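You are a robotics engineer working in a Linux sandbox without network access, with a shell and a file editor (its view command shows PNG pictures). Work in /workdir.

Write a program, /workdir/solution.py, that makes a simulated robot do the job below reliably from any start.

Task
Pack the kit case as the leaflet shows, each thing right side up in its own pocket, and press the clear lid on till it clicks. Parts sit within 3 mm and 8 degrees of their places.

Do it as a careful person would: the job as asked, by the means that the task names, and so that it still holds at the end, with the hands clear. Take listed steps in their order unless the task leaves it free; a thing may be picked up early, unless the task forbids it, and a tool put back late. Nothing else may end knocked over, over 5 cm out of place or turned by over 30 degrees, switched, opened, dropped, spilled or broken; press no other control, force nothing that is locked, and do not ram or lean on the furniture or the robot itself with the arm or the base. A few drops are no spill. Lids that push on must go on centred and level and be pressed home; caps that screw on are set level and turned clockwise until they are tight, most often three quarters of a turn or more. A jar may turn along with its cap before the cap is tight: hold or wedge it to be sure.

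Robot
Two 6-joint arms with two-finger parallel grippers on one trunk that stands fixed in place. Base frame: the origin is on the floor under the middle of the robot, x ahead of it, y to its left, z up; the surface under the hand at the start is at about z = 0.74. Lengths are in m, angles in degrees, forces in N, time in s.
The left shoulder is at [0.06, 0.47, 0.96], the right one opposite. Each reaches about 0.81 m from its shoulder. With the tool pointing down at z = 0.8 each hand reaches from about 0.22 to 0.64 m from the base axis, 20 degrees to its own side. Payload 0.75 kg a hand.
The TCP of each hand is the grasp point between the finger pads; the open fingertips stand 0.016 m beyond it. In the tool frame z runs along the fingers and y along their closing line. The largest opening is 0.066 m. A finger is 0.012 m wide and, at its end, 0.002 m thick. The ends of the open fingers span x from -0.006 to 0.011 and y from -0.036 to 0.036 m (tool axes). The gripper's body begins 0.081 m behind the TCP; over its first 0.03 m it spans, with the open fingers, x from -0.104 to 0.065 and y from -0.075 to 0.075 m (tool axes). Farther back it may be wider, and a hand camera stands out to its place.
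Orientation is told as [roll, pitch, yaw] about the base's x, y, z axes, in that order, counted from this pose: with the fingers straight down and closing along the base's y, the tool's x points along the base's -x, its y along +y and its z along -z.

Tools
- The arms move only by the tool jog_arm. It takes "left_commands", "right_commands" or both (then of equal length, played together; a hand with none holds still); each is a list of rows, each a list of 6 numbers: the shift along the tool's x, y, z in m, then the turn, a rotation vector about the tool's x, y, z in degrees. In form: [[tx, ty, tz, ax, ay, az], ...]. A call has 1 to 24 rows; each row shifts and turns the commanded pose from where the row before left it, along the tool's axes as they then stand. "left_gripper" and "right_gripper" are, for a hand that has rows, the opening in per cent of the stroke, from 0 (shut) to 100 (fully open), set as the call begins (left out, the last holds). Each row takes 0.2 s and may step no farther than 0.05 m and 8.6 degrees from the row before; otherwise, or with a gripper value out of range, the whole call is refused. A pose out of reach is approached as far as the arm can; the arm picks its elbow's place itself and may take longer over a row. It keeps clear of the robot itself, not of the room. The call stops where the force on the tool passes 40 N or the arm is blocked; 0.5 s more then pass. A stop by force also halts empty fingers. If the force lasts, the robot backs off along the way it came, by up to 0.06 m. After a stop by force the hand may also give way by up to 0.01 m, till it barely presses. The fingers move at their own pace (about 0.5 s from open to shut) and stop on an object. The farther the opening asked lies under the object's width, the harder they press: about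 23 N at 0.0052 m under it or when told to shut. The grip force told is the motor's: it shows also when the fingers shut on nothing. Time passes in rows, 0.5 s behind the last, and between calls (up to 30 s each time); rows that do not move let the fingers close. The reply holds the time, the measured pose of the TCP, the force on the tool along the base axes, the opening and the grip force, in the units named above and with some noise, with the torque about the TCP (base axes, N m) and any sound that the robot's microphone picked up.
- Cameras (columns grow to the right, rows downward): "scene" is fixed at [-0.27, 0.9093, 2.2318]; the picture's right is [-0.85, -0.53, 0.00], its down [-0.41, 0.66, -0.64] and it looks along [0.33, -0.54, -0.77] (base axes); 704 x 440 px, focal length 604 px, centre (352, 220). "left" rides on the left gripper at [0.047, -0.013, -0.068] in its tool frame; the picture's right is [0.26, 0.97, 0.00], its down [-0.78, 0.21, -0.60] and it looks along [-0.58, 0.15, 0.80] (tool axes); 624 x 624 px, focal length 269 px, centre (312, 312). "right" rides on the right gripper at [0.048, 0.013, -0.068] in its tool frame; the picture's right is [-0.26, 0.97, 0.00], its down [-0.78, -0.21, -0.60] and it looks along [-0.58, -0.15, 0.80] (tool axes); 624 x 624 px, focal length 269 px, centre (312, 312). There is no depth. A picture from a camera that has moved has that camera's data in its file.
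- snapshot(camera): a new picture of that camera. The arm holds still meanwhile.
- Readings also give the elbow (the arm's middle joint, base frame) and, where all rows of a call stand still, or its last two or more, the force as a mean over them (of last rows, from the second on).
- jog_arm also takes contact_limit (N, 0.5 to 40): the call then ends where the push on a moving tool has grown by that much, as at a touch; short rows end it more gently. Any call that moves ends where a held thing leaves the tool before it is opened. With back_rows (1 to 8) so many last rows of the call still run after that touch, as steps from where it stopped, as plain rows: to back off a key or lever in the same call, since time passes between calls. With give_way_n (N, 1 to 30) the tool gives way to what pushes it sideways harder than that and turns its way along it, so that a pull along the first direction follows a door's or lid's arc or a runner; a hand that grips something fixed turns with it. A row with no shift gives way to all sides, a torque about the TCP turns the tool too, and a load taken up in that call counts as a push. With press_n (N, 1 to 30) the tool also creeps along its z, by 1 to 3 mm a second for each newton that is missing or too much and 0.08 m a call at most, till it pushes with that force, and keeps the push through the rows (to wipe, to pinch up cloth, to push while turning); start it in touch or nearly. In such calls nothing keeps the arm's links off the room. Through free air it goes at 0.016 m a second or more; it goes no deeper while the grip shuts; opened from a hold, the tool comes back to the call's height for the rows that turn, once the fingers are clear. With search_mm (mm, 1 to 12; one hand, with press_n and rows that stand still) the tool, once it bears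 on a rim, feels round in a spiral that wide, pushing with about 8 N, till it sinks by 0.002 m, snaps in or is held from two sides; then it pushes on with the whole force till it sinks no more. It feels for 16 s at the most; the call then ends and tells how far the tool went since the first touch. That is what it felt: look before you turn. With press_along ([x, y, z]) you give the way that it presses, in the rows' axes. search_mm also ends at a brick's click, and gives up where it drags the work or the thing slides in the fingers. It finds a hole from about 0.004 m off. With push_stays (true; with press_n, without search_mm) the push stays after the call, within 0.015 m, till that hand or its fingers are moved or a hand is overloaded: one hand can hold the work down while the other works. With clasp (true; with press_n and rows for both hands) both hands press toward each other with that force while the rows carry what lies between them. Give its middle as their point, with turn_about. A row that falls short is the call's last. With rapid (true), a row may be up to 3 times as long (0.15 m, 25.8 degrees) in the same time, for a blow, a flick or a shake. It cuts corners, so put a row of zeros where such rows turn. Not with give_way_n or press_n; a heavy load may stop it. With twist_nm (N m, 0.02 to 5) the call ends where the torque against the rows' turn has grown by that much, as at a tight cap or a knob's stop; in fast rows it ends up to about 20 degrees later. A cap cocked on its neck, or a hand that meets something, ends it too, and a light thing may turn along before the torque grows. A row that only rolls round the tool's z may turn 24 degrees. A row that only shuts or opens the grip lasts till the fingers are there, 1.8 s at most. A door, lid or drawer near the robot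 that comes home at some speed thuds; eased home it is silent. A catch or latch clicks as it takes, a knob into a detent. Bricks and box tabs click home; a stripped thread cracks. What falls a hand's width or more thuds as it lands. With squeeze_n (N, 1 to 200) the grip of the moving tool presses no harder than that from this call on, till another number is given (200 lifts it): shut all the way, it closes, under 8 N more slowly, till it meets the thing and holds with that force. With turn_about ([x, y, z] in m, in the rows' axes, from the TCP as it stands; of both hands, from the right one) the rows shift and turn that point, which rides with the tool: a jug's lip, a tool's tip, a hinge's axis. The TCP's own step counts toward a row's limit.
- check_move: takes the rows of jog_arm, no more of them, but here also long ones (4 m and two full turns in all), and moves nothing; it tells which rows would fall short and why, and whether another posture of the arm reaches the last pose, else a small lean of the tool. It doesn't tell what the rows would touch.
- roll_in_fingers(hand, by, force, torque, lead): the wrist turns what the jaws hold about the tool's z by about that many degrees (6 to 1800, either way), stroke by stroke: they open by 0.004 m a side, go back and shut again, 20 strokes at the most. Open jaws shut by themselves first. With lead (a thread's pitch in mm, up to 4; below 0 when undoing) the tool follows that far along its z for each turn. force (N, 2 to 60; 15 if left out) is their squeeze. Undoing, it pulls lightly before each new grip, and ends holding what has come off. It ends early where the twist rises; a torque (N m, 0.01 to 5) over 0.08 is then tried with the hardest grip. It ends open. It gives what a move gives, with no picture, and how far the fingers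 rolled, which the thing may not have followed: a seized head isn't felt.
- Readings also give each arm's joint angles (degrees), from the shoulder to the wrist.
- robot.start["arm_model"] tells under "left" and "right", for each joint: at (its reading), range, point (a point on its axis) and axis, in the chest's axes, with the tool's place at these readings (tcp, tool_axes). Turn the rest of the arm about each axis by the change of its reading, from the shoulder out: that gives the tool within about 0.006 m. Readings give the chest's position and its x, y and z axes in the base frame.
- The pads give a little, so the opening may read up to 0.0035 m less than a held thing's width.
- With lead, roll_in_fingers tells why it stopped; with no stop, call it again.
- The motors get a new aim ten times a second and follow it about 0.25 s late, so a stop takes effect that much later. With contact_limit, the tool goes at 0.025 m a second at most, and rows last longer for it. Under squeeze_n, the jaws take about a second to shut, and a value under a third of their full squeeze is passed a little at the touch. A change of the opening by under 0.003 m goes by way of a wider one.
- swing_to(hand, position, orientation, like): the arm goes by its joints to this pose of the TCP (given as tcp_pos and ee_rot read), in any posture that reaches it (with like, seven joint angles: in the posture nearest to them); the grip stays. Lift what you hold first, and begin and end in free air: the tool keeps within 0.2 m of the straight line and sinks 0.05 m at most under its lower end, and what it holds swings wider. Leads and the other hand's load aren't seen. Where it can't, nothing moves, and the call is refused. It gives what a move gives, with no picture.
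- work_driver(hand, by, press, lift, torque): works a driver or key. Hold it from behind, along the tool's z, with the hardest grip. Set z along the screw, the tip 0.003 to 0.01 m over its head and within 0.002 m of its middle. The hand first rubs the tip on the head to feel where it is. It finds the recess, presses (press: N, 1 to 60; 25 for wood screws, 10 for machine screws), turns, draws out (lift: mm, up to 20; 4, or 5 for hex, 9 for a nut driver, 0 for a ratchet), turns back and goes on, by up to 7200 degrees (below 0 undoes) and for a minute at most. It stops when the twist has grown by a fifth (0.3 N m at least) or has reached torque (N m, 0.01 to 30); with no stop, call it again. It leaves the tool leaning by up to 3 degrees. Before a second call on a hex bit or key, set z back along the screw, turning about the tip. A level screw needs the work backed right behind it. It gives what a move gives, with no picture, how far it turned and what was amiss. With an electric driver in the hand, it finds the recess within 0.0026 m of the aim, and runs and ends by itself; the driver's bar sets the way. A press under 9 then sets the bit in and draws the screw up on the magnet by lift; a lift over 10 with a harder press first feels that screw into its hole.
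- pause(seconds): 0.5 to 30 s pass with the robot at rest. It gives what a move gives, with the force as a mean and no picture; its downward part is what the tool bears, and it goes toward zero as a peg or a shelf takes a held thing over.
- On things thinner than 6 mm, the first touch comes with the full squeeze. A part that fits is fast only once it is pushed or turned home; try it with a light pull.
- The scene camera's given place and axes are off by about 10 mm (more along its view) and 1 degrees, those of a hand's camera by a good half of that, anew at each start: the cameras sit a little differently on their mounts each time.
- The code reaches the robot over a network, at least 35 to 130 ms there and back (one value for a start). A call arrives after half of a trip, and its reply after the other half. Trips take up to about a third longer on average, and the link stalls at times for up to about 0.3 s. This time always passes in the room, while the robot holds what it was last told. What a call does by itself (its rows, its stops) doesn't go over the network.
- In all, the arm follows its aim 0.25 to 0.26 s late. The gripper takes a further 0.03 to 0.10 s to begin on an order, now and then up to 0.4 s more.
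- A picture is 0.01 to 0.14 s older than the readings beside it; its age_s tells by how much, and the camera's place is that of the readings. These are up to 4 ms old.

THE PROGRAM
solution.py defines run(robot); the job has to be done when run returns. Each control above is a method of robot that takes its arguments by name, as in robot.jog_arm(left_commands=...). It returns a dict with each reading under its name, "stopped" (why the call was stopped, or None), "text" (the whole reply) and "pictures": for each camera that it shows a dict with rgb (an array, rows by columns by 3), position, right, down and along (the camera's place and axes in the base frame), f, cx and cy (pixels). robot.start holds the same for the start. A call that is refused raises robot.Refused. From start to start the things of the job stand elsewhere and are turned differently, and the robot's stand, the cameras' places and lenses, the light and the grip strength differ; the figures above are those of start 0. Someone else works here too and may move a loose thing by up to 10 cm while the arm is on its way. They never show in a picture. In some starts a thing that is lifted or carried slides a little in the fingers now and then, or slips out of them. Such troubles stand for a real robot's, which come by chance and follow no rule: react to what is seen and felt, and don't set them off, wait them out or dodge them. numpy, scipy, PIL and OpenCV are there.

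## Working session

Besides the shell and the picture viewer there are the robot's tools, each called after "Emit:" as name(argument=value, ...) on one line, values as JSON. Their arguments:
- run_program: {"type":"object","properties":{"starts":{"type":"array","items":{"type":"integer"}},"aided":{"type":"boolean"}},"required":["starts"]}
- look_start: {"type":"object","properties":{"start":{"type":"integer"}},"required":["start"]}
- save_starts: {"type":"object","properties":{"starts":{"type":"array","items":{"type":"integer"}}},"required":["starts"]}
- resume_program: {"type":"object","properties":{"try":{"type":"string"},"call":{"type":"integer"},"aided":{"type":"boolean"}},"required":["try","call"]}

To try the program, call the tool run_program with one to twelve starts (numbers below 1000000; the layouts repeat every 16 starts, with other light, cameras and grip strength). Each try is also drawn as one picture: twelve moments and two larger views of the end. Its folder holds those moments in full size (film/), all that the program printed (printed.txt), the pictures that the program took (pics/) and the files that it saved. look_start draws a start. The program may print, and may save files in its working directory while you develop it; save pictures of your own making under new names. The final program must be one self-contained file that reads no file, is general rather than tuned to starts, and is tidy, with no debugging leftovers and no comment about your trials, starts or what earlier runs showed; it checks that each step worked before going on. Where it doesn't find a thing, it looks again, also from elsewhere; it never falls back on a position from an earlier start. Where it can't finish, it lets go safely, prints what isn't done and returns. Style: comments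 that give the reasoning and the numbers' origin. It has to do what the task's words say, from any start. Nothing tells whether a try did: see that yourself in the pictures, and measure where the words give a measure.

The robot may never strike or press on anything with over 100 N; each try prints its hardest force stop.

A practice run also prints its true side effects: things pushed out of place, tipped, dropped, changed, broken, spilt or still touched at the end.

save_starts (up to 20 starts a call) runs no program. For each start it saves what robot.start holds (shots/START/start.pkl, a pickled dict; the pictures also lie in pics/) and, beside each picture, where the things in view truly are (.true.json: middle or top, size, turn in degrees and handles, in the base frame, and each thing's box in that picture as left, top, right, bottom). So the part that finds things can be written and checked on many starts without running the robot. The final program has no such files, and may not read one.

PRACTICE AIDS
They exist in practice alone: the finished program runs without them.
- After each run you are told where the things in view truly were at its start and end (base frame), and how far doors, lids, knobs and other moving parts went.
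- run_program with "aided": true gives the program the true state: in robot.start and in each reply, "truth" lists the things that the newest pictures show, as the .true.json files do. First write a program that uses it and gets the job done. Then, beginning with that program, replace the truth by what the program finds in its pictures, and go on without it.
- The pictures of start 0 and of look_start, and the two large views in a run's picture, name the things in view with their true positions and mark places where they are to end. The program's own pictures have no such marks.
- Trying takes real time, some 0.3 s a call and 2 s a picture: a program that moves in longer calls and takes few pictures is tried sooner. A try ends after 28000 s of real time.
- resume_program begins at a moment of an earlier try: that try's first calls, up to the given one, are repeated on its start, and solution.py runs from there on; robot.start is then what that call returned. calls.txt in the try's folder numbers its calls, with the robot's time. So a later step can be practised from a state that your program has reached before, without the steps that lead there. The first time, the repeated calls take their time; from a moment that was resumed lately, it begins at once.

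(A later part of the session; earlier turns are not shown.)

```bash
cd /workdir && cat dev/src/50_parts.py dev/src/55_fallen.py
```

```text
# ---------------------------------------------------------------- the parts
# A part's frame has its origin in the middle of its foot, z up and x along its length.

def body_points(kind):
    """Points whose convex hull is the part."""
    if kind is BALL:
        radius = kind.length / 2
        return np.vstack([circle(radius * np.sin(a), radius * (1 - np.cos(a)), 12)[:, :3]
                          for a in np.linspace(0, np.pi, 7)])
    if kind.round:
        return np.vstack([circle(kind.length / 2, z, 16)[:, :3] for z in (0, kind.height)])
    return np.vstack([corners(kind.length, kind.width, z) for z in (0, kind.height)])


@lru_cache
def sharp_edges(kind):
    """The part's edges as if they had no bevel, with the normals of the two faces that meet there."""
    up, radius, height = np.array([0, 0, 1.0]), kind.length / 2 - 0.1 * MM, kind.height
    rims = [circle(radius, z, 48) if kind.round else rectangle(kind.length, kind.width, z, 2 * MM) for z in (height, 0)]
    edges = [(rim, np.tile(way * up, (len(rim), 1)), np.cross(rim[:, 3:6], up)) for rim, way in zip(rims, (1, -1))]
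    for corner in [] if kind.round else corners(kind.length, kind.width, 0):
        normals = np.diag(np.sign(corner))
        edges.append((segment(corner, corner + height * up, 6), np.tile(normals[0], (6, 1)), np.tile(normals[1], (6, 1))))
    return [np.vstack(column) for column in zip(*edges)]


def part_outline(kind, eye):
    """The edges of a part that show from eye."""
    radius, height = kind.length / 2, kind.height
    if kind is LID:
        return lid_outline(eye)
    if kind is BALL:
        sight = eye - [0, 0, radius]
        share = radius / np.linalg.norm(sight)
        rim = circle(radius * np.sqrt(1 - share ** 2), radius * share, 48)
        axes = Rotation.align_vectors([sight], [[0, 0, 1]])[0].as_matrix()
        return np.c_[rim[:, :3] @ axes.T + [0, 0, radius], rim[:, 3:6] @ axes.T, rim[:, 6]]

    def facing(edge, normals):
        rays = eye - edge[:, :3]
        return (rays * normals).sum(1) / np.linalg.norm(rays, axis=1)

    edge, one, other = sharp_edges(kind)
    a, b = facing(edge, one), facing(edge, other)
    # Against the background, a bevel shows the border that it has with the face seen more edge on.
    rim = edge - np.pad(np.where((np.abs(a) > np.abs(b))[:, None], one, other) * kind.bevel, ((0, 0), (0, 4)))
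    outline = [rim[a * b < 0]]
    if kind is HANDLE:  # well rounded and of one colour: it shows no other edges
        return outline[0]
    if not kind.cap:  # between two faces that both show, if the narrower is clear of the rim beside it
        crease = edge - np.pad((other if kind.round else (one + other) / 2) * kind.bevel, ((0, 0), (0, 4)))
        outline.append(crease[np.minimum(a, b) * height > 2 * MM][::1 if kind.round else 2])
    else:
        seam = circle(radius - 0.1 * MM, height - kind.cap, 48)
        outline.append(seam[facing(seam, np.cross(seam[:, 3:6], [0, 0, 1])) * (kind.cap - kind.bevel) > 0.8 * MM])
    if len(kind.mark) and eye[2] > height:
        outline.append(circle(*kind.mark, height, 32) if kind.round else rectangle(*kind.mark, height, 2 * MM))
    away = np.hypot(eye[0], eye[1])
    if kind.round and away > radius + 0.15 * abs(eye[2]):
        for angle in np.arctan2(eye[1], eye[0]) + np.array([-1, 1]) * np.arccos(radius / away):
            at = (radius - 0.1 * MM) * np.array([np.cos(angle), np.sin(angle)])
            outline.append(segment([*at, 0], [*at, height], 10))
    return np.vstack(outline)


def fit_part(kind, views, masks, guess, doubt, reaches, sunk=0.0):
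    """sunk is how much of the part's foot a pocket hides."""
    def shown(eye):
        outline = part_outline(kind, eye)
        return outline[outline[:, 2] > sunk - 0.1 * MM]

    return Fit(views, masks, shown, guess, doubt, reaches)


def best_fit(kind, views, masks, guess, doubt, shifts, sunk=0.0):
    """Of the fits begun at several shifts from the guess, the closest that does not stray far beyond the doubt."""
    def merit(fit):
        return fit.closeness - 0.02 * ((difference(guess, fit.place) / np.maximum(doubt, MM)) ** 2).sum()

    return max((fit_part(kind, views, masks, guess @ pose(shift), doubt, (7, 5, 3, 2, 2), sunk) for shift in shifts), key=merit)


def top_signs(kind, views, masks, place, shade=1.0):
    """How well the signs of a kind's top show at a place, each from 0 to 1; None if it is out of view.

    They are the top's paint, that paint beyond its rim, and any spot or lettering. shade is the
    least share of the light that the top is taken to get.
    """
    top = kind.height * (0.5 if kind is BALL else 1)
    eyes = [(inverse(place @ pose([0, 0, top])) @ view.camera)[:3, 3] for view in views]
    facing = [(view, mask) for view, mask, eye in zip(views, masks, eyes) if eye[2] > 0.2 * np.linalg.norm(eye)]
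    if kind.round:
        face, beyond = circle(kind.length * 0.36, top, 24), circle(kind.length / 2 + 5 * MM, top, 24)
    else:
        face, beyond = (rectangle(kind.length + grow, kind.width + grow, top, 3 * MM) for grow in (-4 * MM, 8 * MM))
    tests = [(face, dimmed(kind.top, shade)), (beyond, kind.top)]
    if kind.spot:
        tests.append((circle(kind.spot[1] * MM * 0.7, top, 12), dimmed(kind.spot[0], shade)))
    shares = []
    for points, colours in tests:
        seen = [value for view, mask in facing for value in view.pick(view.painted(colours), carry(place, points[:, :3]), mask)]
        if len(seen) < 0.3 * len(points):
            return None
        shares.append(np.mean(seen))
    if kind in BOXES:  # The white lettering varies the top's weakest colour by 0.2 or more; other faces by 0.03.
        strip = carry(place, grid(np.arange(-24, 25), np.arange(-6, 7, 1.5), top / MM))
        strips = [view.pick(view.rgb, strip, mask) for view, mask in facing]
        rough = [seen.min(1).std() / seen.max(1).mean() for seen in strips if len(seen) > 100]
        shares.append(np.clip(np.median(rough or 1) / 0.1 - 0.4, 0, 1))
    return shares


def likeness(kind, views, masks, place):
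    """About 1 where the kind's top face shows at that place, near 0 where not."""
    face, beyond, *mark = top_signs(kind, views, masks, place) or (0, 0)
    return (face - beyond) * (0.2 + 0.8 * np.prod(mark))


# ---------------------------------------------------------------- searching the table
# Maps of the table: columns run along x and rows along y.

MAP_CORNER, MAP_CELL, MAP_SIZE = np.array([0.0, -0.84]), 2 * MM, (520, 800)
ON_TABLE = np.array([6 * MM, 6 * MM, 1.5 * MM, 0, 0, 0.15])  # doubt for a thing known to stand level


def to_cells(points):
    return (np.asarray(points)[..., :2] - MAP_CORNER) / MAP_CELL


def from_cells(column, row):
    return MAP_CORNER + np.array([column, row]) * MAP_CELL


def disc(radius):
    reach = int(radius / MAP_CELL) + 1
    return (np.hypot(*(np.indices((2 * reach + 1,) * 2) - reach)) * MAP_CELL <= radius).astype(np.uint8)


def fill(chart, points, value):
    """Sets the convex hull of world points to that value in a map."""
    cv2.fillConvexPoly(chart, cv2.convexHull((to_cells(points) * 16).astype(np.int32)), value, shift=4)


def mosaic(views, masks, images, height):
    """The mean of the views' images on a level plane, and how well each cell is seen.

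    A view counts up to 55 degrees off the vertical, and the more the steeper it looks.
    """
    total, weight = np.zeros(MAP_SIZE[::-1], np.float32), np.zeros(MAP_SIZE[::-1], np.float32)
    for view, mask, image in zip(views, masks, images):
        rows, columns = np.indices(mask.shape, np.float32)
        rays = np.dstack([(columns - view.centre[0]) / view.focal, (rows - view.centre[1]) / view.focal, rows * 0 + 1])
        steep = -(rays @ view.camera[2, :3]) / np.linalg.norm(rays, axis=2)
        trust = (np.maximum(steep - 0.57, 0) * mask).astype(np.float32)
        flat = view.from_above(np.dstack([trust * image.astype(np.float32), trust]), MAP_CORNER, MAP_SIZE, MAP_CELL, height)
        total, weight = total + flat[..., 0], weight + flat[..., 1]
    return total / (weight + 1e-4), weight


def steep_views(views, masks, point):
    """Those views, and their masks, that look down on a point within 52 degrees of the vertical."""
    near = [k for k, view in enumerate(views)
            if np.linalg.norm(view.camera[:2, 3] - point[:2]) < 1.3 * (view.camera[2, 3] - point[2])]
    return [views[k] for k in near], [masks[k] for k in near]


def match(chart, pattern, yaws, size):
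    """How well a pattern, a function of x and y, suits a map at each cell, and at which yaw it does."""
    best, best_yaw = np.full(chart.shape, -np.inf, np.float32), np.zeros(chart.shape)
    for yaw in yaws:
        local = turned_cells(yaw, MAP_CELL, size)
        score = cv2.filter2D(chart, -1, pattern(local[..., 0], local[..., 1]).astype(np.float32), borderType=cv2.BORDER_CONSTANT)
        best_yaw[score > best] = yaw
        best = np.maximum(best, score)
    return best, best_yaw


def peaks(scores, count, apart):
    """The rows and columns of the highest cells of a map, no two of them nearer than apart."""
    scores = scores.copy()
    for _ in range(count):
        row, column = np.unravel_index(scores.argmax(), scores.shape)
        yield row, column
        cv2.circle(scores, (int(column), int(row)), int(apart / MAP_CELL), -1, -1)


def search_parts(kind, views, masks, count, refuted):
    """Up to count places, other than the refuted, where that kind stands upright on the table."""
    def pattern(x, y):
        inner = kind.outside(x, y) < 0
        ring = (kind.outside(x, y) < 7 * MM) & ~inner
        return inner / inner.sum() - ring / ring.sum()

    top = TABLE + kind.height * (0.5 if kind is BALL else 1)
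    chart, _ = mosaic(views, masks, [view.painted(kind.top) for view in views], top)
    scores, yaws = match(chart, pattern, np.arange(0, 1 if kind.round else 180, 7.5) * DEG, 2 * int(kind.length / MAP_CELL) + 1)
    found = []
    for row, column in peaks(scores, count + 24, 0.6 * kind.length):
        guess = level_pose(*from_cells(column, row), TABLE, yaws[row, column])
        shown = steep_views(views, masks, np.r_[guess[:2, 3], top])
        if scores[row, column] > 0.15 and shown[0]:
            fit = fit_part(kind, *shown, guess, ON_TABLE * [1, 1, 1, 1, 1, not kind.round], (5, 3, 2, 2))
            score = likeness(kind, *shown, fit.place) * fit.share
            taken = [(other, kind.width * 0.8) for _, other in found] + [(other, 8 * MM) for other in refuted]
            if score > 0.25 and all(np.linalg.norm((fit.place - other)[:2, 3]) > apart for other, apart in taken):
                found.append((score, levelled(fit.place, TABLE)))
    return [place for _, place in sorted(found, key=lambda entry: -entry[0])[:count]]


# ---------------------------------------------------------------- the lid and the leaflet
# The lid is a clear box as large as the tray, with a dark band round its foot and a dark handle.
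# Its frame is in the middle of the foot, x along the long side.

LID_WALL, LID_HEIGHT = 3.2 * MM, 47.6 * MM
BAND_LOW, BAND_HIGH = 1.6 * MM, 5.4 * MM
HANDLE = Kind("handle", 69.4, 15.5, 22.5, DARK, bevel=1.2)
LID = Kind("lid", 70, 17, 70, DARK)  # as the fingers know it: by its handle
# The leaflet is a sheet that leans back from the robot; its frame is in the middle of its foot.
LEAFLET_WIDTH, LEAFLET_SLOPE, LEAFLET_LEAN = 0.41, 0.30, 29 * DEG
PAPER = paint(saturation=(0, 0.17), value=(0.8, 9))


def lid_outline(eye):
    """The two edges that bound the dark band on each side as seen from eye, and the handle's rim."""
    top = pose([0, 0, LID_HEIGHT])
    foot, edges = corners(*TRAY, 0), [moved(top, part_outline(HANDLE, eye - top[:3, 3]))]
    for a, b in zip(foot, np.roll(foot, -1, 0)):
        length = np.linalg.norm(b - a)
        outward = np.cross(b - a, [0, 0, 1]) / length
        heights = (BAND_LOW, BAND_HIGH) if outward @ (eye - a) > 0 else (BAND_HIGH, BAND_LOW)
        for inset, z, sign in zip((0, LID_WALL), heights, (1, -1)):
            shift = np.array([0, 0, z]) - outward * inset
            edges.append(segment(a + shift, b + shift, int(length / (6 * MM)), sign))
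    return np.vstack(edges)


def best_match(chart, pattern, yaws, size):
    """The score, 1 at best, and the place on the table where a pattern suits a map best."""
    scores, yaws = match(chart, lambda x, y: pattern(x, y) / np.abs(pattern(x, y)).sum(), yaws, size)
    row, column = next(peaks(scores, 1, 0))
    return scores[row, column], level_pose(*from_cells(column, row), TABLE, yaws[row, column])


def search_lid(views, masks):
    """The lid standing on the table, found by its band, a thin dark rectangle; else None."""
    grey, weight = mosaic(views, masks, [view.rgb.mean(2) / view.arm.mat_colour.mean() for view in views],
                          TABLE + (BAND_LOW + BAND_HIGH) / 2)
    grey[weight < 0.01] = 1
    valleys = np.minimum(cv2.morphologyEx(grey, cv2.MORPH_BLACKHAT, disc(7 * MM)), 0.15)
    _, guess = best_match(
        cv2.GaussianBlur(valleys, (0, 0), 1),
        lambda x, y: np.abs(np.maximum(np.abs(x) - TRAY[0] / 2, np.abs(y) - TRAY[1] / 2) + LID_WALL / 2) < 2 * MM,
        np.arange(0, 180, 2.5) * DEG, 165)
    fit = Fit(views, masks, lid_outline, guess, ON_TABLE, (5, 3, 2, 2))
    return fit if fit.hits > 100 and fit.share > 0.4 else None


def search_leaflet(views, masks):
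    """The leaflet's foot: a long strip of paper with the mat before it and beyond its ends."""
    paper, _ = mosaic(views, masks, [view.painted(PAPER) - view.painted(MAT) for view in views], TABLE + 8 * MM)

    def pattern(x, y):
        strip, across = (x > 0) & (x < 0.012), np.abs(y) - LEAFLET_WIDTH / 2
        return (strip & (across < 0)) * 1.0 - ((x < -0.006) & (x > -0.018) & (across < 0)) - (strip & (across > 0) & (across < 0.03))

    score, place = best_match(paper, pattern, np.arange(-40, 41, 2) * DEG, 241)
    return place if score > 0.3 else None


def leaflet_points(leaflet):
    back, top = LEAFLET_SLOPE * np.sin(LEAFLET_LEAN), LEAFLET_SLOPE * np.cos(LEAFLET_LEAN)
    return carry(leaflet, [(x, side * LEAFLET_WIDTH / 2, z) for x, z in ((0, 0), (back, top), (back, 0)) for side in (-1, 1)])


# ---------------------------------------------------------------- parts that have fallen
# One that slips out of the fingers may come to lie on any face, on the table or on the case.

def stances(kind):
    """The turns that put a part on each of its faces; the first leaves it upright."""
    turns = [(0, 0, 0), (0, 90, 0), (0, 180, 0), (90, 0, 0)][:1 if kind in (BALL, LID, HANDLE) else 3 if kind.round else 4]
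    return turn(np.array(turns) * DEG)


def round_middle(kind, middle, rotation):
    """A part's pose, given where its middle is."""
    return pose(middle, rotation) @ pose([0, 0, -kind.height / 2])


def middle_of(kind, place):
    return (place @ pose([0, 0, kind.height / 2]))[:3, 3]


def leads(kind, views, traces, likely, count):
    """The points on which the views' traces of a part agree best, weighted by a map of where it is likely."""
    heights = TABLE + np.arange(0.01, 0.07, 0.008) + LID_HEIGHT * (kind is HANDLE)  # a part may lie on the lid
    masks, blobs = [view.open for view in views], []
    for height in heights:
        chart, _ = mosaic(views, masks, traces, height)
        near, far = (cv2.GaussianBlur(chart, (0, 0), size / MAP_CELL) for size in (kind.sizes.min() / 3, kind.sizes.max() / 1.5))
        blobs.append((near - far) * likely)
    best, level = np.max(blobs, 0), np.argmax(blobs, 0)
    return [np.r_[from_cells(column, row), heights[level[row, column]]]
            for row, column in peaks(best, count, 0.04) if best[row, column] > 0.03]


def edge_charts(view):
    """For each of 8 directions, one under the other: 1 on edges that face that way, fading over 3.5 pixels."""
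    light = cv2.GaussianBlur(np.log(view.rgb / 25 + 1) * 100, (0, 0), 1).astype(np.uint8)
    edges = cv2.Canny(light, 12, 24, L2gradient=True) * view.open > 0
    rise = cv2.Sobel(light, cv2.CV_32F, 1, 0) + 1j * cv2.Sobel(light, cv2.CV_32F, 0, 1)
    doubled = np.angle((rise ** 2).sum(2))  # an edge faces both ways
    apart = [cv2.distanceTransform((~edges | (np.cos(doubled - k * np.pi / 4) < 0.7)).astype(np.uint8), cv2.DIST_L2, 3)
             for k in range(8)]
    return np.exp(-(np.vstack(apart) / 3.5) ** 2)


def attitudes(kind):
    """Turns of a part, close enough together for an edge fit to find the true one but for which end is up."""
    if kind.round:
        return [about_z(yaw) @ about_y(lean) for lean in np.arange(0, 1 if kind is BALL else 91, 22.5) * DEG
                for yaw in np.linspace(0, 2 * np.pi, 1 + int(28 * np.sin(lean)), endpoint=False)]
    return [about_z(yaw * DEG) @ stance for stance in stances(kind) if stance[2, 2] > -0.5 for yaw in range(0, 180, 10)]


def cover(kind, views, traces, places):
    """For each pose, 1 where the traces fill as much of a part as even one of mixed colours does."""
    inside = carry(places, 0.7 * body_points(kind)[::3 if kind.round else 1] + [0, 0, 0.15 * kind.height])
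    return np.minimum(np.mean([sample(trace, view.project(inside)).mean(1) for view, trace in zip(views, traces)], 0) / 0.25, 1)


def rough_poses(kind, views, traces, lead):
    """Tries each attitude all about a point; returns the poses whose outlines lie best on edges, the best first."""
    charts, found = [edge_charts(view) for view in views], []
    steps = np.arange(-kind.sizes.max() / 2, kind.sizes.max() / 2, 2.5 * MM) / MM
    shifts = grid(steps, steps, np.arange(-12, 13, 4))
    for attitude in attitudes(kind):
        place, scores = round_middle(kind, lead, attitude), 0
        for view, chart in zip(views, charts):
            outline = moved(place, part_outline(kind, (inverse(place) @ view.camera)[:3, 3])[::3])
            along = view.project(outline[:, :3] + MM * outline[:, 3:6]) - view.project(outline[:, :3])
            facing = np.round(np.arctan2(along[:, 0], -along[:, 1]) * 8 / np.pi) % 8
            pixels = view.project(outline[:, :3] + shifts[:, None]).clip(0, len(view.open) - 1)
            scores += sample(chart, pixels + np.outer(facing, [0, len(view.open)])).mean(1)
        scores *= cover(kind, views, traces, pose(shifts) @ place)
        found.append((scores.max(), pose(shifts[scores.argmax()]) @ place))
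    return [place for _, place in sorted(found, key=lambda entry: -entry[0])]


def search_fallen(kind, views, traces, lead):
    """The pose of a part that lies anyhow about a point, from close views of it; else None.

    Edges give its place and attitude, but hardly which end is up: the top's paint tells that.
    """
    masks = [view.open for view in views]
    doubt = np.r_[[8 * MM] * 3, [12 * DEG * (kind is not BALL)] * 2, 12 * DEG * (not kind.round)]

    def merit(fit):
        return fit.closeness * cover(kind, views, traces, fit.place[None])[0]

    def merit_with_top(fit):
        signs = top_signs(kind, views, masks, fit.place, shade=0.3)  # so dim is a face that looks sideways
        return merit(fit) * (0.85 if signs is None else 0.7 + 0.3 * min(signs[::2][-1] / 0.7, 1))

    fits = [fit_part(kind, views, masks, place, doubt, reaches)
            for place in rough_poses(kind, views, traces, lead)[:10] for reaches in (FINE, COARSE)]
    rolls = turn(np.outer([0] if kind is BALL else range(0, 360, 180 if kind.round else 90), [DEG, 0, 0]))
    fits = [fit_part(kind, views, masks, round_middle(kind, middle_of(kind, fit.place), fit.place[:3, :3] @ roll), doubt, FINE)
            for fit in sorted(fits, key=merit)[-4:] for roll in rolls]
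    best = max(fits, key=merit_with_top)
    note('   fallen', kind.name, [view.index for view in views], lead / MM, middle_of(kind, best.place) / MM, 'lean', lean_of(best.place) / DEG, 'close', best.closeness, 'top', np.array(top_signs(kind, views, masks, best.place, shade=0.3) or []), 'merit', merit_with_top(best), 'other', max([merit_with_top(f) for f in fits if f.place[:3, 2] @ best.place[:3, 2] < 0.5] + [0]))  # dev
    return best.place if merit_with_top(best) > 0.45 else None  # a part scores 0.5 or more, clutter 0.35 at most


def search_fallen_lid(views, traces, lead):
    """The pose of the lid whose handle is about a point; else None. On the packed parts it lies aslant."""
    masks, doubt = [view.open for view in views], np.r_[[5 * MM] * 3, [6 * DEG] * 3]
    leans = turn(grid(range(-24, 25, 6), range(-16, 17, 8), 0) / MM * DEG)
    foot = [0, 0, -LID_HEIGHT - HANDLE.height / 2]
    fits = [Fit(views, masks, lid_outline, pose(middle_of(HANDLE, place), place[:3, :3] @ lean) @ pose(foot), doubt, (14,) + COARSE)
            for place in rough_poses(HANDLE, views, traces, lead)[:2] for lean in leans]
    best = max(fits, key=lambda fit: fit.hits)
    note('   fallen lid', [view.index for view in views], lead / MM, best.place[:3, 3] / MM, 'lean', lean_of(best.place) / DEG, 'yaw', yaw_of(best.place) / DEG, best.hits, best.share)  # dev
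    return best.place if best.hits > 100 and best.share > 0.4 else None
```

```bash
cd /workdir && cat dev/src/60_scene.py dev/src/80_robot.py
```

```text
# ---------------------------------------------------------------- what stands where

class Part:
    def __init__(self, kind, place):
        self.kind, self.place = kind, place

    @property
    def points(self):
        return carry(self.place, body_points(self.kind))

    @property
    def upright(self):
        return lean_of(self.place) < 12 * DEG or self.kind is LID  # the lid is only ever taken by its handle

    @property
    def fallen(self):
        return lean_of(self.place) > 3 * DEG or self.place[2, 3] > TABLE + 5 * MM


def rim_bodies(place, sizes, width, low, high):
    """The four bars that run just inside the outline of a rectangle."""
    line = corners(sizes[0] - width, sizes[1] - width, 0)
    block = grid(*[np.array([-0.5, 0.5]) * width / MM] * 2, (low / MM, high / MM))
    return [carry(place, np.r_[a + block, b + block]) for a, b in zip(line, np.roll(line, 1, 0))]


def lid_bodies(lid, height=LID_HEIGHT):
    """The lid's box up to a height (the band alone hides anything), and its handle."""
    handle = [corners(LID.length, LID.width, z) for z in (LID_HEIGHT, LID.height)]
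    return [carry(lid, np.r_[corners(*TRAY, 0), corners(*TRAY, height)]), carry(lid, np.vstack(handle))]


def dark_lid_bodies(lid):
    return lid_bodies(lid)[1:] + rim_bodies(lid, TRAY, LID_WALL, BAND_LOW, BAND_HIGH)


class Terrain:
    """The height of whatever stands on the table, widened by ever larger margins."""
    MARGINS = np.array([0, 2, 4, 8, 16]) * MM

    def __init__(self, bodies, leaflet, unknown):
        self.heights = np.full(MAP_SIZE[::-1], TABLE, np.float32)
        for points in sorted(bodies, key=lambda points: points[:, 2].max()):
            fill(self.heights, points, float(points[:, 2].max()))
        if leaflet is not None:
            ramp = np.zeros_like(self.heights)
            back = LEAFLET_SLOPE * np.sin(LEAFLET_LEAN)
            for start in np.arange(0, back, MAP_CELL):
                fill(ramp, carry(leaflet, corners(back - start, LEAFLET_WIDTH, 0, ((back + start) / 2, 0))),
                     TABLE + (start + MAP_CELL) / np.tan(LEAFLET_LEAN))
            self.heights = np.maximum(self.heights, ramp)
        self.heights = np.maximum(self.heights, TABLE + unknown)
        self.maps = [cv2.dilate(self.heights, disc(margin)) for margin in self.MARGINS]

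    @staticmethod
    def _over(chart, points):
        cells = np.clip(to_cells(points) + 0.5, 0, np.array(MAP_SIZE) - 1).astype(int)
        return (points[..., 2] - chart[cells[..., 1], cells[..., 0]]).min(-1)

    def headroom(self, points):
        """How far sets of points are above all things, with the widest margin."""
        return self._over(self.maps[-1], points)

    def crowding(self, points):
        """A cost for sets of points that grows as they come near to things, till they touch."""
        costs = (np.inf, 6, 2, 0.6, 0.2)
        return sum(np.where(self._over(chart, points) < 0.5 * MM, cost, 0) for chart, cost in zip(self.maps, costs))


class Scene:
    def __init__(self):
        self.case, self.lid, self.leaflet, self.loose = Case(), None, None, []
        self.refuted = []                              # parts that a close look did not bear out
        self.failed_spots = []                         # where a part could not be set down
        self.lid_lost = False                          # whether the lid is neither held nor found
        self.closed = False                            # whether the lid has clicked home
        self.bare = np.zeros(MAP_SIZE[::-1], bool)     # where nothing but mat and known things was seen
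        self.strange = np.zeros(MAP_SIZE[::-1], bool)  # where something large and unknown was seen
        self.ground = None                             # 1 on the open mat as first seen, fading toward clutter

    def note(self, part):
        if part.kind is LID:
            self.lid, self.lid_lost = part, False
        else:
            self.loose.append(part)

    def note_found(self, part):
        """A part that was missed may sit in a pocket after all."""
        for pocket in self.case.pockets:
            if pocket.kind is part.kind and lean_of(part.place) < 4 * DEG:
                if np.linalg.norm(difference(self.seat(pocket), part.place)[:3]) < 2.5 * MM:
                    pocket.tried = pocket.filled = True
                    return
        self.note(part)

    def forget(self, part):
        if part.kind is LID:
            self.lid = None
        else:
            self.loose.remove(part)

    @property
    def next_kind(self):
        return next((pocket.kind for pocket in self.case.pockets if not pocket.filled), LID)

    def next_pocket(self, kind):
        """Of like pockets the farthest is filled first, so that the hand need not reach over the others."""
        return max((pocket for pocket in self.case.pockets if pocket.kind is kind),
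                   key=lambda pocket: (not pocket.filled, reach_to(self.seat(pocket))))

    def seat(self, pocket):
        """Where the foot of a pocket's part belongs."""
        return self.case.place @ raised(pocket.place, -POCKET_DEPTH)

    def goal(self, kind):
        return raised(self.case.place, TRAY_RIM - FOAM_TOP) if kind is LID else self.seat(self.next_pocket(kind))

    def case_body(self):
        return carry(self.case.place, np.r_[corners(*TRAY, 0), corners(*TRAY, TABLE - FOAM_TOP)])

    def packed_bodies(self, skip=(), full=False):
        return [carry(self.seat(pocket), body_points(pocket.kind)).clip([-9, -9, FOAM_TOP], 9)
                for pocket in self.case.pockets if (pocket.filled or full) and pocket not in skip]

    def bodies(self, skip=(), lid_height=BAND_HIGH):
        """All but the case itself and the parts to skip, as convex sets of points."""
        found = [part.points for part in self.loose if part not in skip] + self.packed_bodies(skip)
        if self.lid is not None:
            box, handle = lid_bodies(self.lid.place, lid_height)
            found += [box, handle] if self.lid not in skip else [box] * (lid_height == LID_HEIGHT and not self.lid.fallen)
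        return found

    def terrain(self, skip=(), full=False):
        """As things stand, or with the case full."""
        bodies = self.bodies(skip, LID_HEIGHT) + [self.case_body()] + self.packed_bodies(full=full)
        # What is neither mat nor known is taken to be as tall as the bench's instruments. A lid that
        # was lost may lie anywhere, as high as on the tallest packed part.
        unknown = np.maximum(self.strange * 0.075, self.lid_lost * (VIAL.height + LID.height + 0.01))
        return Terrain(bodies, self.leaflet, unknown.astype(np.float32))

    def check_pocket(self, pocket, views):
        """Sees whether its part sits in a pocket; one that stands proud of it counts as loose.

        From so far a seated part scores 0.35 or more, mostly 0.6; an empty pocket 0.35 at most, mostly 0.
        So one that a close look has shown seated gets the benefit of the doubt.
        """
        kind, seat = pocket.kind, self.seat(pocket)
        shown = steep_views(views, [view.without(self.packed_bodies([pocket]), 1) for view in views], seat[:3, 3])
        if len(shown[0]) < 2:
            return
        yaw = DEG * (not kind.round)
        seated = fit_part(kind, *shown, seat, [MM, MM, MM, DEG, DEG, yaw], (3, 2, 2), POCKET_DEPTH)
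        proud = best_fit(kind, *shown, seat, [3 * MM, 3 * MM, 4 * MM, 8 * DEG, 8 * DEG, 2 * yaw], grid(0, 0, (4, 8, 12)), POCKET_DEPTH)
        scores = [fit.share * likeness(kind, *shown, fit.place) for fit in (seated, proud)]
        pocket.filled = scores[0] > (0.25 if pocket.filled else 0.42)
        pocket.content = inverse(self.case.place) @ seated.place
        if difference(seat, proud.place)[2] > 3 * MM and proud.closeness > seated.closeness + 0.1 and scores[1] > 0.35:
            pocket.filled = False
            self.loose.append(Part(kind, proud.place))
        if not pocket.filled or scores[0] < .55: note('   pocket', kind.name, pocket.filled, *scores, seated.closeness, proud.closeness, difference(seat, proud.place)[:3] / MM)  # dev

    def missing(self, kind):
        """How many of a kind are neither packed nor known to be somewhere."""
        if kind is LID:
            return int(self.lid is None)
        return (sum(pocket.kind is kind and not pocket.filled for pocket in self.case.pockets) + (kind is RING)
                - sum(part.kind is kind for part in self.loose))

    def take_stock(self, views, held=None):
        """Finds the leaflet, the lid and all parts that stand on the table, but for one of the kind held."""
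        self.loose, self.lid = [], None
        masks = [view.without(self.bodies() + [self.case_body()], 2) for view in views]

        def explain(bodies):
            masks[:] = [view.without(bodies, 2, mask) for view, mask in zip(views, masks)]

        if self.leaflet is None:
            self.leaflet = search_leaflet(views, masks)
        if self.leaflet is not None:
            explain([leaflet_points(self.leaflet)])
        lid = held is not LID and search_lid(views, masks)
        if lid:
            self.note(Part(LID, levelled(lid.place, TABLE)))
            explain(lid_bodies(self.lid.place, BAND_HIGH))
        for pocket in self.case.pockets:
            if pocket.tried and (lid or self.next_kind is not LID):  # through the lid all colours are amiss
                self.check_pocket(pocket, views)
        for kind in SEARCH_ORDER:
            if self.missing(kind) > (kind is held):
                refuted = [part.place for part in self.refuted if part.kind is kind]
                places = search_parts(kind, views, masks, self.missing(kind) - (kind is held), refuted)
                parts = [Part(kind, place) for place in places]
                self.loose += parts
                explain([part.points for part in parts])
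        note('   stock', [(k.name, self.missing(k)) for k in SEARCH_ORDER + (LID,) if self.missing(k)])  # dev
        mat, weight = mosaic(views, masks, [view.painted(MAT) for view in views], TABLE)
        known = np.zeros(MAP_SIZE[::-1], np.uint8)
        for points in self.bodies() + [self.case_body()]:
            fill(known, points, 1)
        known = cv2.dilate(known, disc(8 * MM)) > 0
        self.bare = known | ((mat > 0.4) & (weight > 0.01))
        # The floor before the table's edge is no obstacle, and the leaflet's shape is known.
        strange = (~self.bare & (weight > 0.01) & np.maximum.accumulate(self.bare, 1)).astype(np.uint8)
        if self.leaflet is not None:
            fill(strange, leaflet_points(self.leaflet), 0)
        self.strange = cv2.morphologyEx(strange, cv2.MORPH_OPEN, disc(12 * MM)) > 0
        if self.ground is None:
            self.ground = cv2.GaussianBlur(self.bare.astype(np.float32), (0, 0), 10 * MM / MAP_CELL) ** 4

    def traces(self, kind, view):
        """1 where a view shows a paint of that kind which no known thing accounts for, else 0."""
        case = self.case
        known = {DARK: rim_bodies(case.place, TRAY, 4 * MM, TABLE - FOAM_TOP, 0)
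                 + [carry(case.place, pocket.outline()[:, :3]) for pocket in case.pockets]}
        for part in self.loose + [Part(pocket.kind, self.seat(pocket)) for pocket in case.pockets if pocket.filled]:
            known.setdefault(part.kind.paints, []).append(part.points)
        if self.lid is not None:
            known[DARK] += dark_lid_bodies(self.lid.place)
        if self.leaflet is not None:
            known[paint()] = [leaflet_points(self.leaflet)]
        image = view.painted(kind.paints)
        for paints, bodies in known.items():
            image *= np.maximum(view.without(bodies, 2), 1 - view.painted(paints))
        return image

    def free_spots(self, terrain, radius):
        """Places on a 3 cm grid with that much bare mat all round them, but for those that have failed."""
        room = cv2.distanceTransform((self.bare & (terrain.heights < TABLE + MM)).astype(np.uint8), cv2.DIST_L2, 5)
        step = int(0.03 / MAP_CELL)
        spots = [from_cells(column, row) for row, column in np.argwhere(room[::step, ::step] * MAP_CELL > radius) * step]
        return [spot for spot in spots if all(np.linalg.norm(spot - other) > 0.05 for other in self.failed_spots)]


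# ---------------------------------------------------------------- getting to know the scene

# Tool places (x, y, heading, tilt; degrees) for the left arm, mirrored for the right one. From
# SURVEY_HEIGHT their views overlap and cover all of the table that the arms reach.
SURVEY = ((0.58, 0.10, -55, 20), (0.56, 0.28, -65, -15), (0.58, 0.40, -55, -20), (0.54, 0.53, -10, -25),
          (0.38, 0.18, -15, -25), (0.43, 0.09, 30, -25), (0.38, 0.54, 10, -25), (0.39, 0.45, -20, -25))
SURVEY_HEIGHT = 0.94
FIRST_LOOKS = ((0.42, 0.12, -45, 0), (0.36, 0.02, -45, 0), (0.32, 0.08, -20, 10), (0.42, 0.2, -80, 5), (0.3, 0.2, -30, 10))
REST = (0.30, 0.52, 0, 0)


def mirrored(arm, place, height):
    x, y, heading, tilt = place
    sign = 1 if arm.side == "left" else -1
    return pose([x, sign * y, height], hand_rotation(sign * heading * DEG, tilt * DEG))


def calibration_postures(arm, case, view, count):
    """Postures far apart from one another that all show the case well, clear of things behind it."""
    draw, tries = np.random.default_rng(0).uniform, 3000
    centre = case.place[:3, 3]
    spots = np.c_[centre[:2] + draw(-0.25, 0.25, (tries, 2)), draw(0.87, 1.03, tries)]
    out = spots - SHOULDER[arm.side]
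    headings = np.arctan2(out[:, 1], out[:, 0]) + draw(-110, 110, tries) * DEG
    rolls = turn(np.outer(draw(-25, 25, tries) * DEG, [1, 0, 0]))
    tools = pose(spots, hand_rotation(headings, draw(-30, 25, tries) * DEG) @ rolls)
    joints, cameras = arm.joints_for(tools), tools @ inverse(view.tool) @ view.camera
    local = carry(inverse(cameras), carry(case.place, case.outline()[::6, :3]))
    shown = sample(view.open, local[..., :2] / np.maximum(local[..., 2:], 0.004) * view.focal + view.centre) > 0
    body, far_edge = carry(tools, gripper_points(FULL_GAP)[::5]), carry(case.place, corners(*TRAY, 0))[:, 0].max()
    good = np.flatnonzero((leeway(arm.side, joints) > 8 * DEG) & (shown.mean(1) > 0.8)
                          & (body[..., 2].min(1) > TABLE + 0.11) & (body[..., 0].max(1) < far_edge + 0.05))
    sight = cameras[good, :3, 3] - centre
    good = good[np.argsort((sight ** 2).sum(1) / sight[:, 2])[:max(60, len(good) // 2)]]  # near and steep
    chosen = [arm.joints]
    for _ in range(min(count, len(good))):
        apart = np.linalg.norm((joints[good, None] - np.array(chosen)) * [3, 2, 2, 2, 2, 1], axis=2).min(1)
        chosen.append(joints[good[apart.argmax()]])
    return chosen[1:]


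def moving_points(arm):
    """Points on the gripper and under its load, in tool axes."""
    if arm.hold is None:
        return gripper_points(FULL_GAP)
    return np.vstack([gripper_points(arm.hold.span), arm.hold.extent])


class Bench:
    """Both arms, and what they know of the table. One arm works while the other rests aside."""

    def __init__(self, robot):
        self.arms = {side: Arm(robot, side) for side in SIDES}
        self.scene = Scene()
        self.working = None
        self.last_place = np.array([0.45, 0])          # where a part was last reached for or held
        self.draw = np.random.default_rng(1).uniform  # so that no two searches look from the same places

    @property
    def hold(self):
        return self.arms["left"].hold or self.arms["right"].hold

    def travel(self, arm, goal):
        """Takes the arm and what it holds to a tool pose, over all things. Empty fingers open wide."""
        if self.working is not arm:
            self.rest()
        self.working = arm
        arm.follow(route(arm, goal, self.scene.terrain(), moving_points(arm)), None if arm.hold else FULL_GAP)
        if np.linalg.norm(arm.tool[:3, 3] - goal[:3, 3]) > 25 * MM:
            raise Trouble(f"the {arm.side} arm did not get to its place")

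    def rest(self):
        if self.working is not None:
            self.travel(self.working, mirrored(self.working, REST, 1.02))
            self.working = None

    def calibrate(self):
        """Shows each arm the case from many postures, then the table; returns views of the table."""
        case, calibration, views = self.scene.case, Calibration(self.arms), []
        case.place = None
        for arm in self.arms.values():
            arm.errors = np.zeros(18)

        def swing(arm, q):
            arm.follow(sweep(arm, arm.joints, q))

        def sight(arm):
            view = look(arm)
            fit = None if case.place is None else case.fit(view, case.place, ROUGH_CASE, COARSE)
            if fit is None or fit.share < 0.6 or fit.hits < 80:
                fit = case.search(view)
            if fit is not None:
                case.place = fit.place if case.place is None else case.place
                calibration.add(view, fit)
                calibration.solve(case)
                view.update()
                return view

        for arm in self.arms.values():
            swing(arm, arm.joints_for(mirrored(arm, REST, 1.02)))
        for arm in self.arms.values():
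            for place in FIRST_LOOKS:
                swing(arm, arm.joints_for(mirrored(arm, place, 1.0)))
                view = sight(arm)
                if view:
                    break
            else:
                raise Trouble(f"the {arm.side} hand does not find the case")
            own, postures = [view], calibration_postures(arm, case, view, 10)
            while postures:
                swing(arm, postures.pop(np.argmin([np.abs(q - arm.joints).max() for q in postures])))
                own.append(sight(arm))
            own = [view for view in own if view]
            around = carry(case.place, rectangle(0.33, 0.24, TABLE - FOAM_TOP, 5 * MM)[:, :3])
            pixels = [view.project(around)[None] for view in own]
            arm.mat_colour = np.median(np.vstack([sample(view.rgb, at)[sample(view.open, at) > 0]
                                                  for view, at in zip(own, pixels)]), 0)
            views += own[::3]
            for place in SURVEY:
                swing(arm, arm.joints_for(mirrored(arm, place, SURVEY_HEIGHT)))
                views.append(look(arm))
                fit = case.fit(views[-1], case.place, ROUGH_CASE / 5, FINE)
                if fit.hits > 150 and fit.share > 0.6:
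                    calibration.add(views[-1], fit)
            calibration.solve(case)
            swing(arm, arm.joints_for(mirrored(arm, REST, 1.02)))
        for view in views:
            view.update()
        return views

    def can_look_from(self, arm, tools, terrain):
        return (leeway(arm.side, arm.joints_for(tools)) > 0) & (terrain.headroom(carry(tools, moving_points(arm))) > 10 * MM)

    def survey(self):
        """Looks over the whole table anew, from all the places that are clear."""
        views, terrain = [], self.scene.terrain()
        for arm in sorted(self.arms.values(), key=lambda arm: arm is not self.working):
            for place in SURVEY:
                height = SURVEY_HEIGHT + 0.06 * bool(arm.hold and arm.hold.kind is LID)
                tools = np.array([mirrored(arm, place + self.draw(-1, 1, 4) * [0.015, 0.015, 10, 0], height) for _ in range(8)])
                for tool in tools[self.can_look_from(arm, tools, terrain)][:1]:
                    self.travel(arm, tool)
                    view = look(arm)
                    view.open = view.without(arm.hold.hides(view) if arm.hold else [], 4)
                    views.append(view)
        self.find_case(views)
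        self.scene.take_stock(views, self.hold and self.hold.kind)
        for kind in (LID,) + SEARCH_ORDER:
            if self.hold is None and kind is not RING and self.scene.missing(kind) > 0:
                self.hunt(kind, views)

    def hunt(self, kind, views):
        """Has a close look at whatever may be a part of that kind that does not stand on the table."""
        scene, sought = self.scene, HANDLE if kind is LID else kind

        def traces(views):
            return [scene.traces(sought, view) for view in views]

        rows, columns = np.indices(scene.ground.shape)
        away = np.hypot(*(np.array([columns, rows]).T - to_cells(self.last_place)).T) * MAP_CELL
        for lead in leads(sought, views, traces(views), scene.ground / (1 + (away / 0.25) ** 2), 4):
            near = self.look_round(lead) if scene.missing(kind) > 0 else []
            around = np.zeros_like(scene.ground)
            fill(around, lead + circle(0.035, 0)[:, :3], 1)
            for closer in leads(sought, near, traces(near), around, 1) if len(near) > 1 else []:
                place = search_fallen_lid(near, traces(near), closer) if kind is LID else search_fallen(kind, near, traces(near), closer)
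                if place is not None:
                    scene.note_found(Part(kind, place))

    def look_round(self, point):
        """Close views of a point from as many sides as the nearer arm can reach."""
        arm = self.arms["left" if point[1] > 0 else "right"]
        views, terrain, count = [], self.scene.terrain(), 8000
        tools = pose(rotation=hand_rotation(self.draw(-180, 180, count) * DEG, self.draw(-30, 35, count) * DEG))
        cameras = tools @ arm.read_mount
        eyes = point + np.c_[self.draw(-0.11, 0.11, (count, 2)), self.draw(0.15, 0.19, count)]
        tools[:, :3, 3] = eyes - cameras[:, :3, 3]
        rays = ((point - eyes)[:, None] @ cameras[:, :3, :3])[:, 0]
        across, down = (rays[:, :2] / rays[:, 2:]).T
        # The fingers hide the picture's lower half, and the picture ends 1.16 focal lengths from its middle.
        good = np.flatnonzero((np.abs(across) < 0.55) & (down < -0.35) & (down > -0.65) & (rays[:, 2] > 0))
        good = good[self.can_look_from(arm, tools[good], terrain)]
        for azimuth in np.arange(4) * 90 * DEG if len(good) else []:
            wanted = point + [0.1 * np.cos(azimuth), 0.1 * np.sin(azimuth), 0.16]
            turning = np.abs(arm.joints_for(tools[good]) - arm.joints).max(1)
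            self.travel(arm, tools[good[(np.linalg.norm(eyes[good] - wanted, axis=1) + 0.01 * turning).argmin()]])
            views.append(look(arm))
        return views

    def find_case(self, views):
        case = self.scene.case
        outline, before = case.outline(), case.place

        def fit_at(place):
            case.place = levelled(place, FOAM_TOP)
            masks = [view.without(self.scene.packed_bodies(), 2) for view in views]
            return Fit(views, masks, lambda eye: outline, case.place, ON_TABLE, (5, 3, 2, 2))

        fit = fit_at(case.place)
        note('find_case', fit.hits, fit.share)  # dev
        if fit.share < 0.5:
            guesses = [found.place for found in map(case.search, views) if found]
            fit = max([fit] + [fit_at(guess) for guess in guesses], key=lambda fit: fit.hits)
            note('find_case again', len(guesses), fit.hits, fit.share)  # dev
        case.place = levelled(fit.place, FOAM_TOP) if fit.share > 0.33 else before
```

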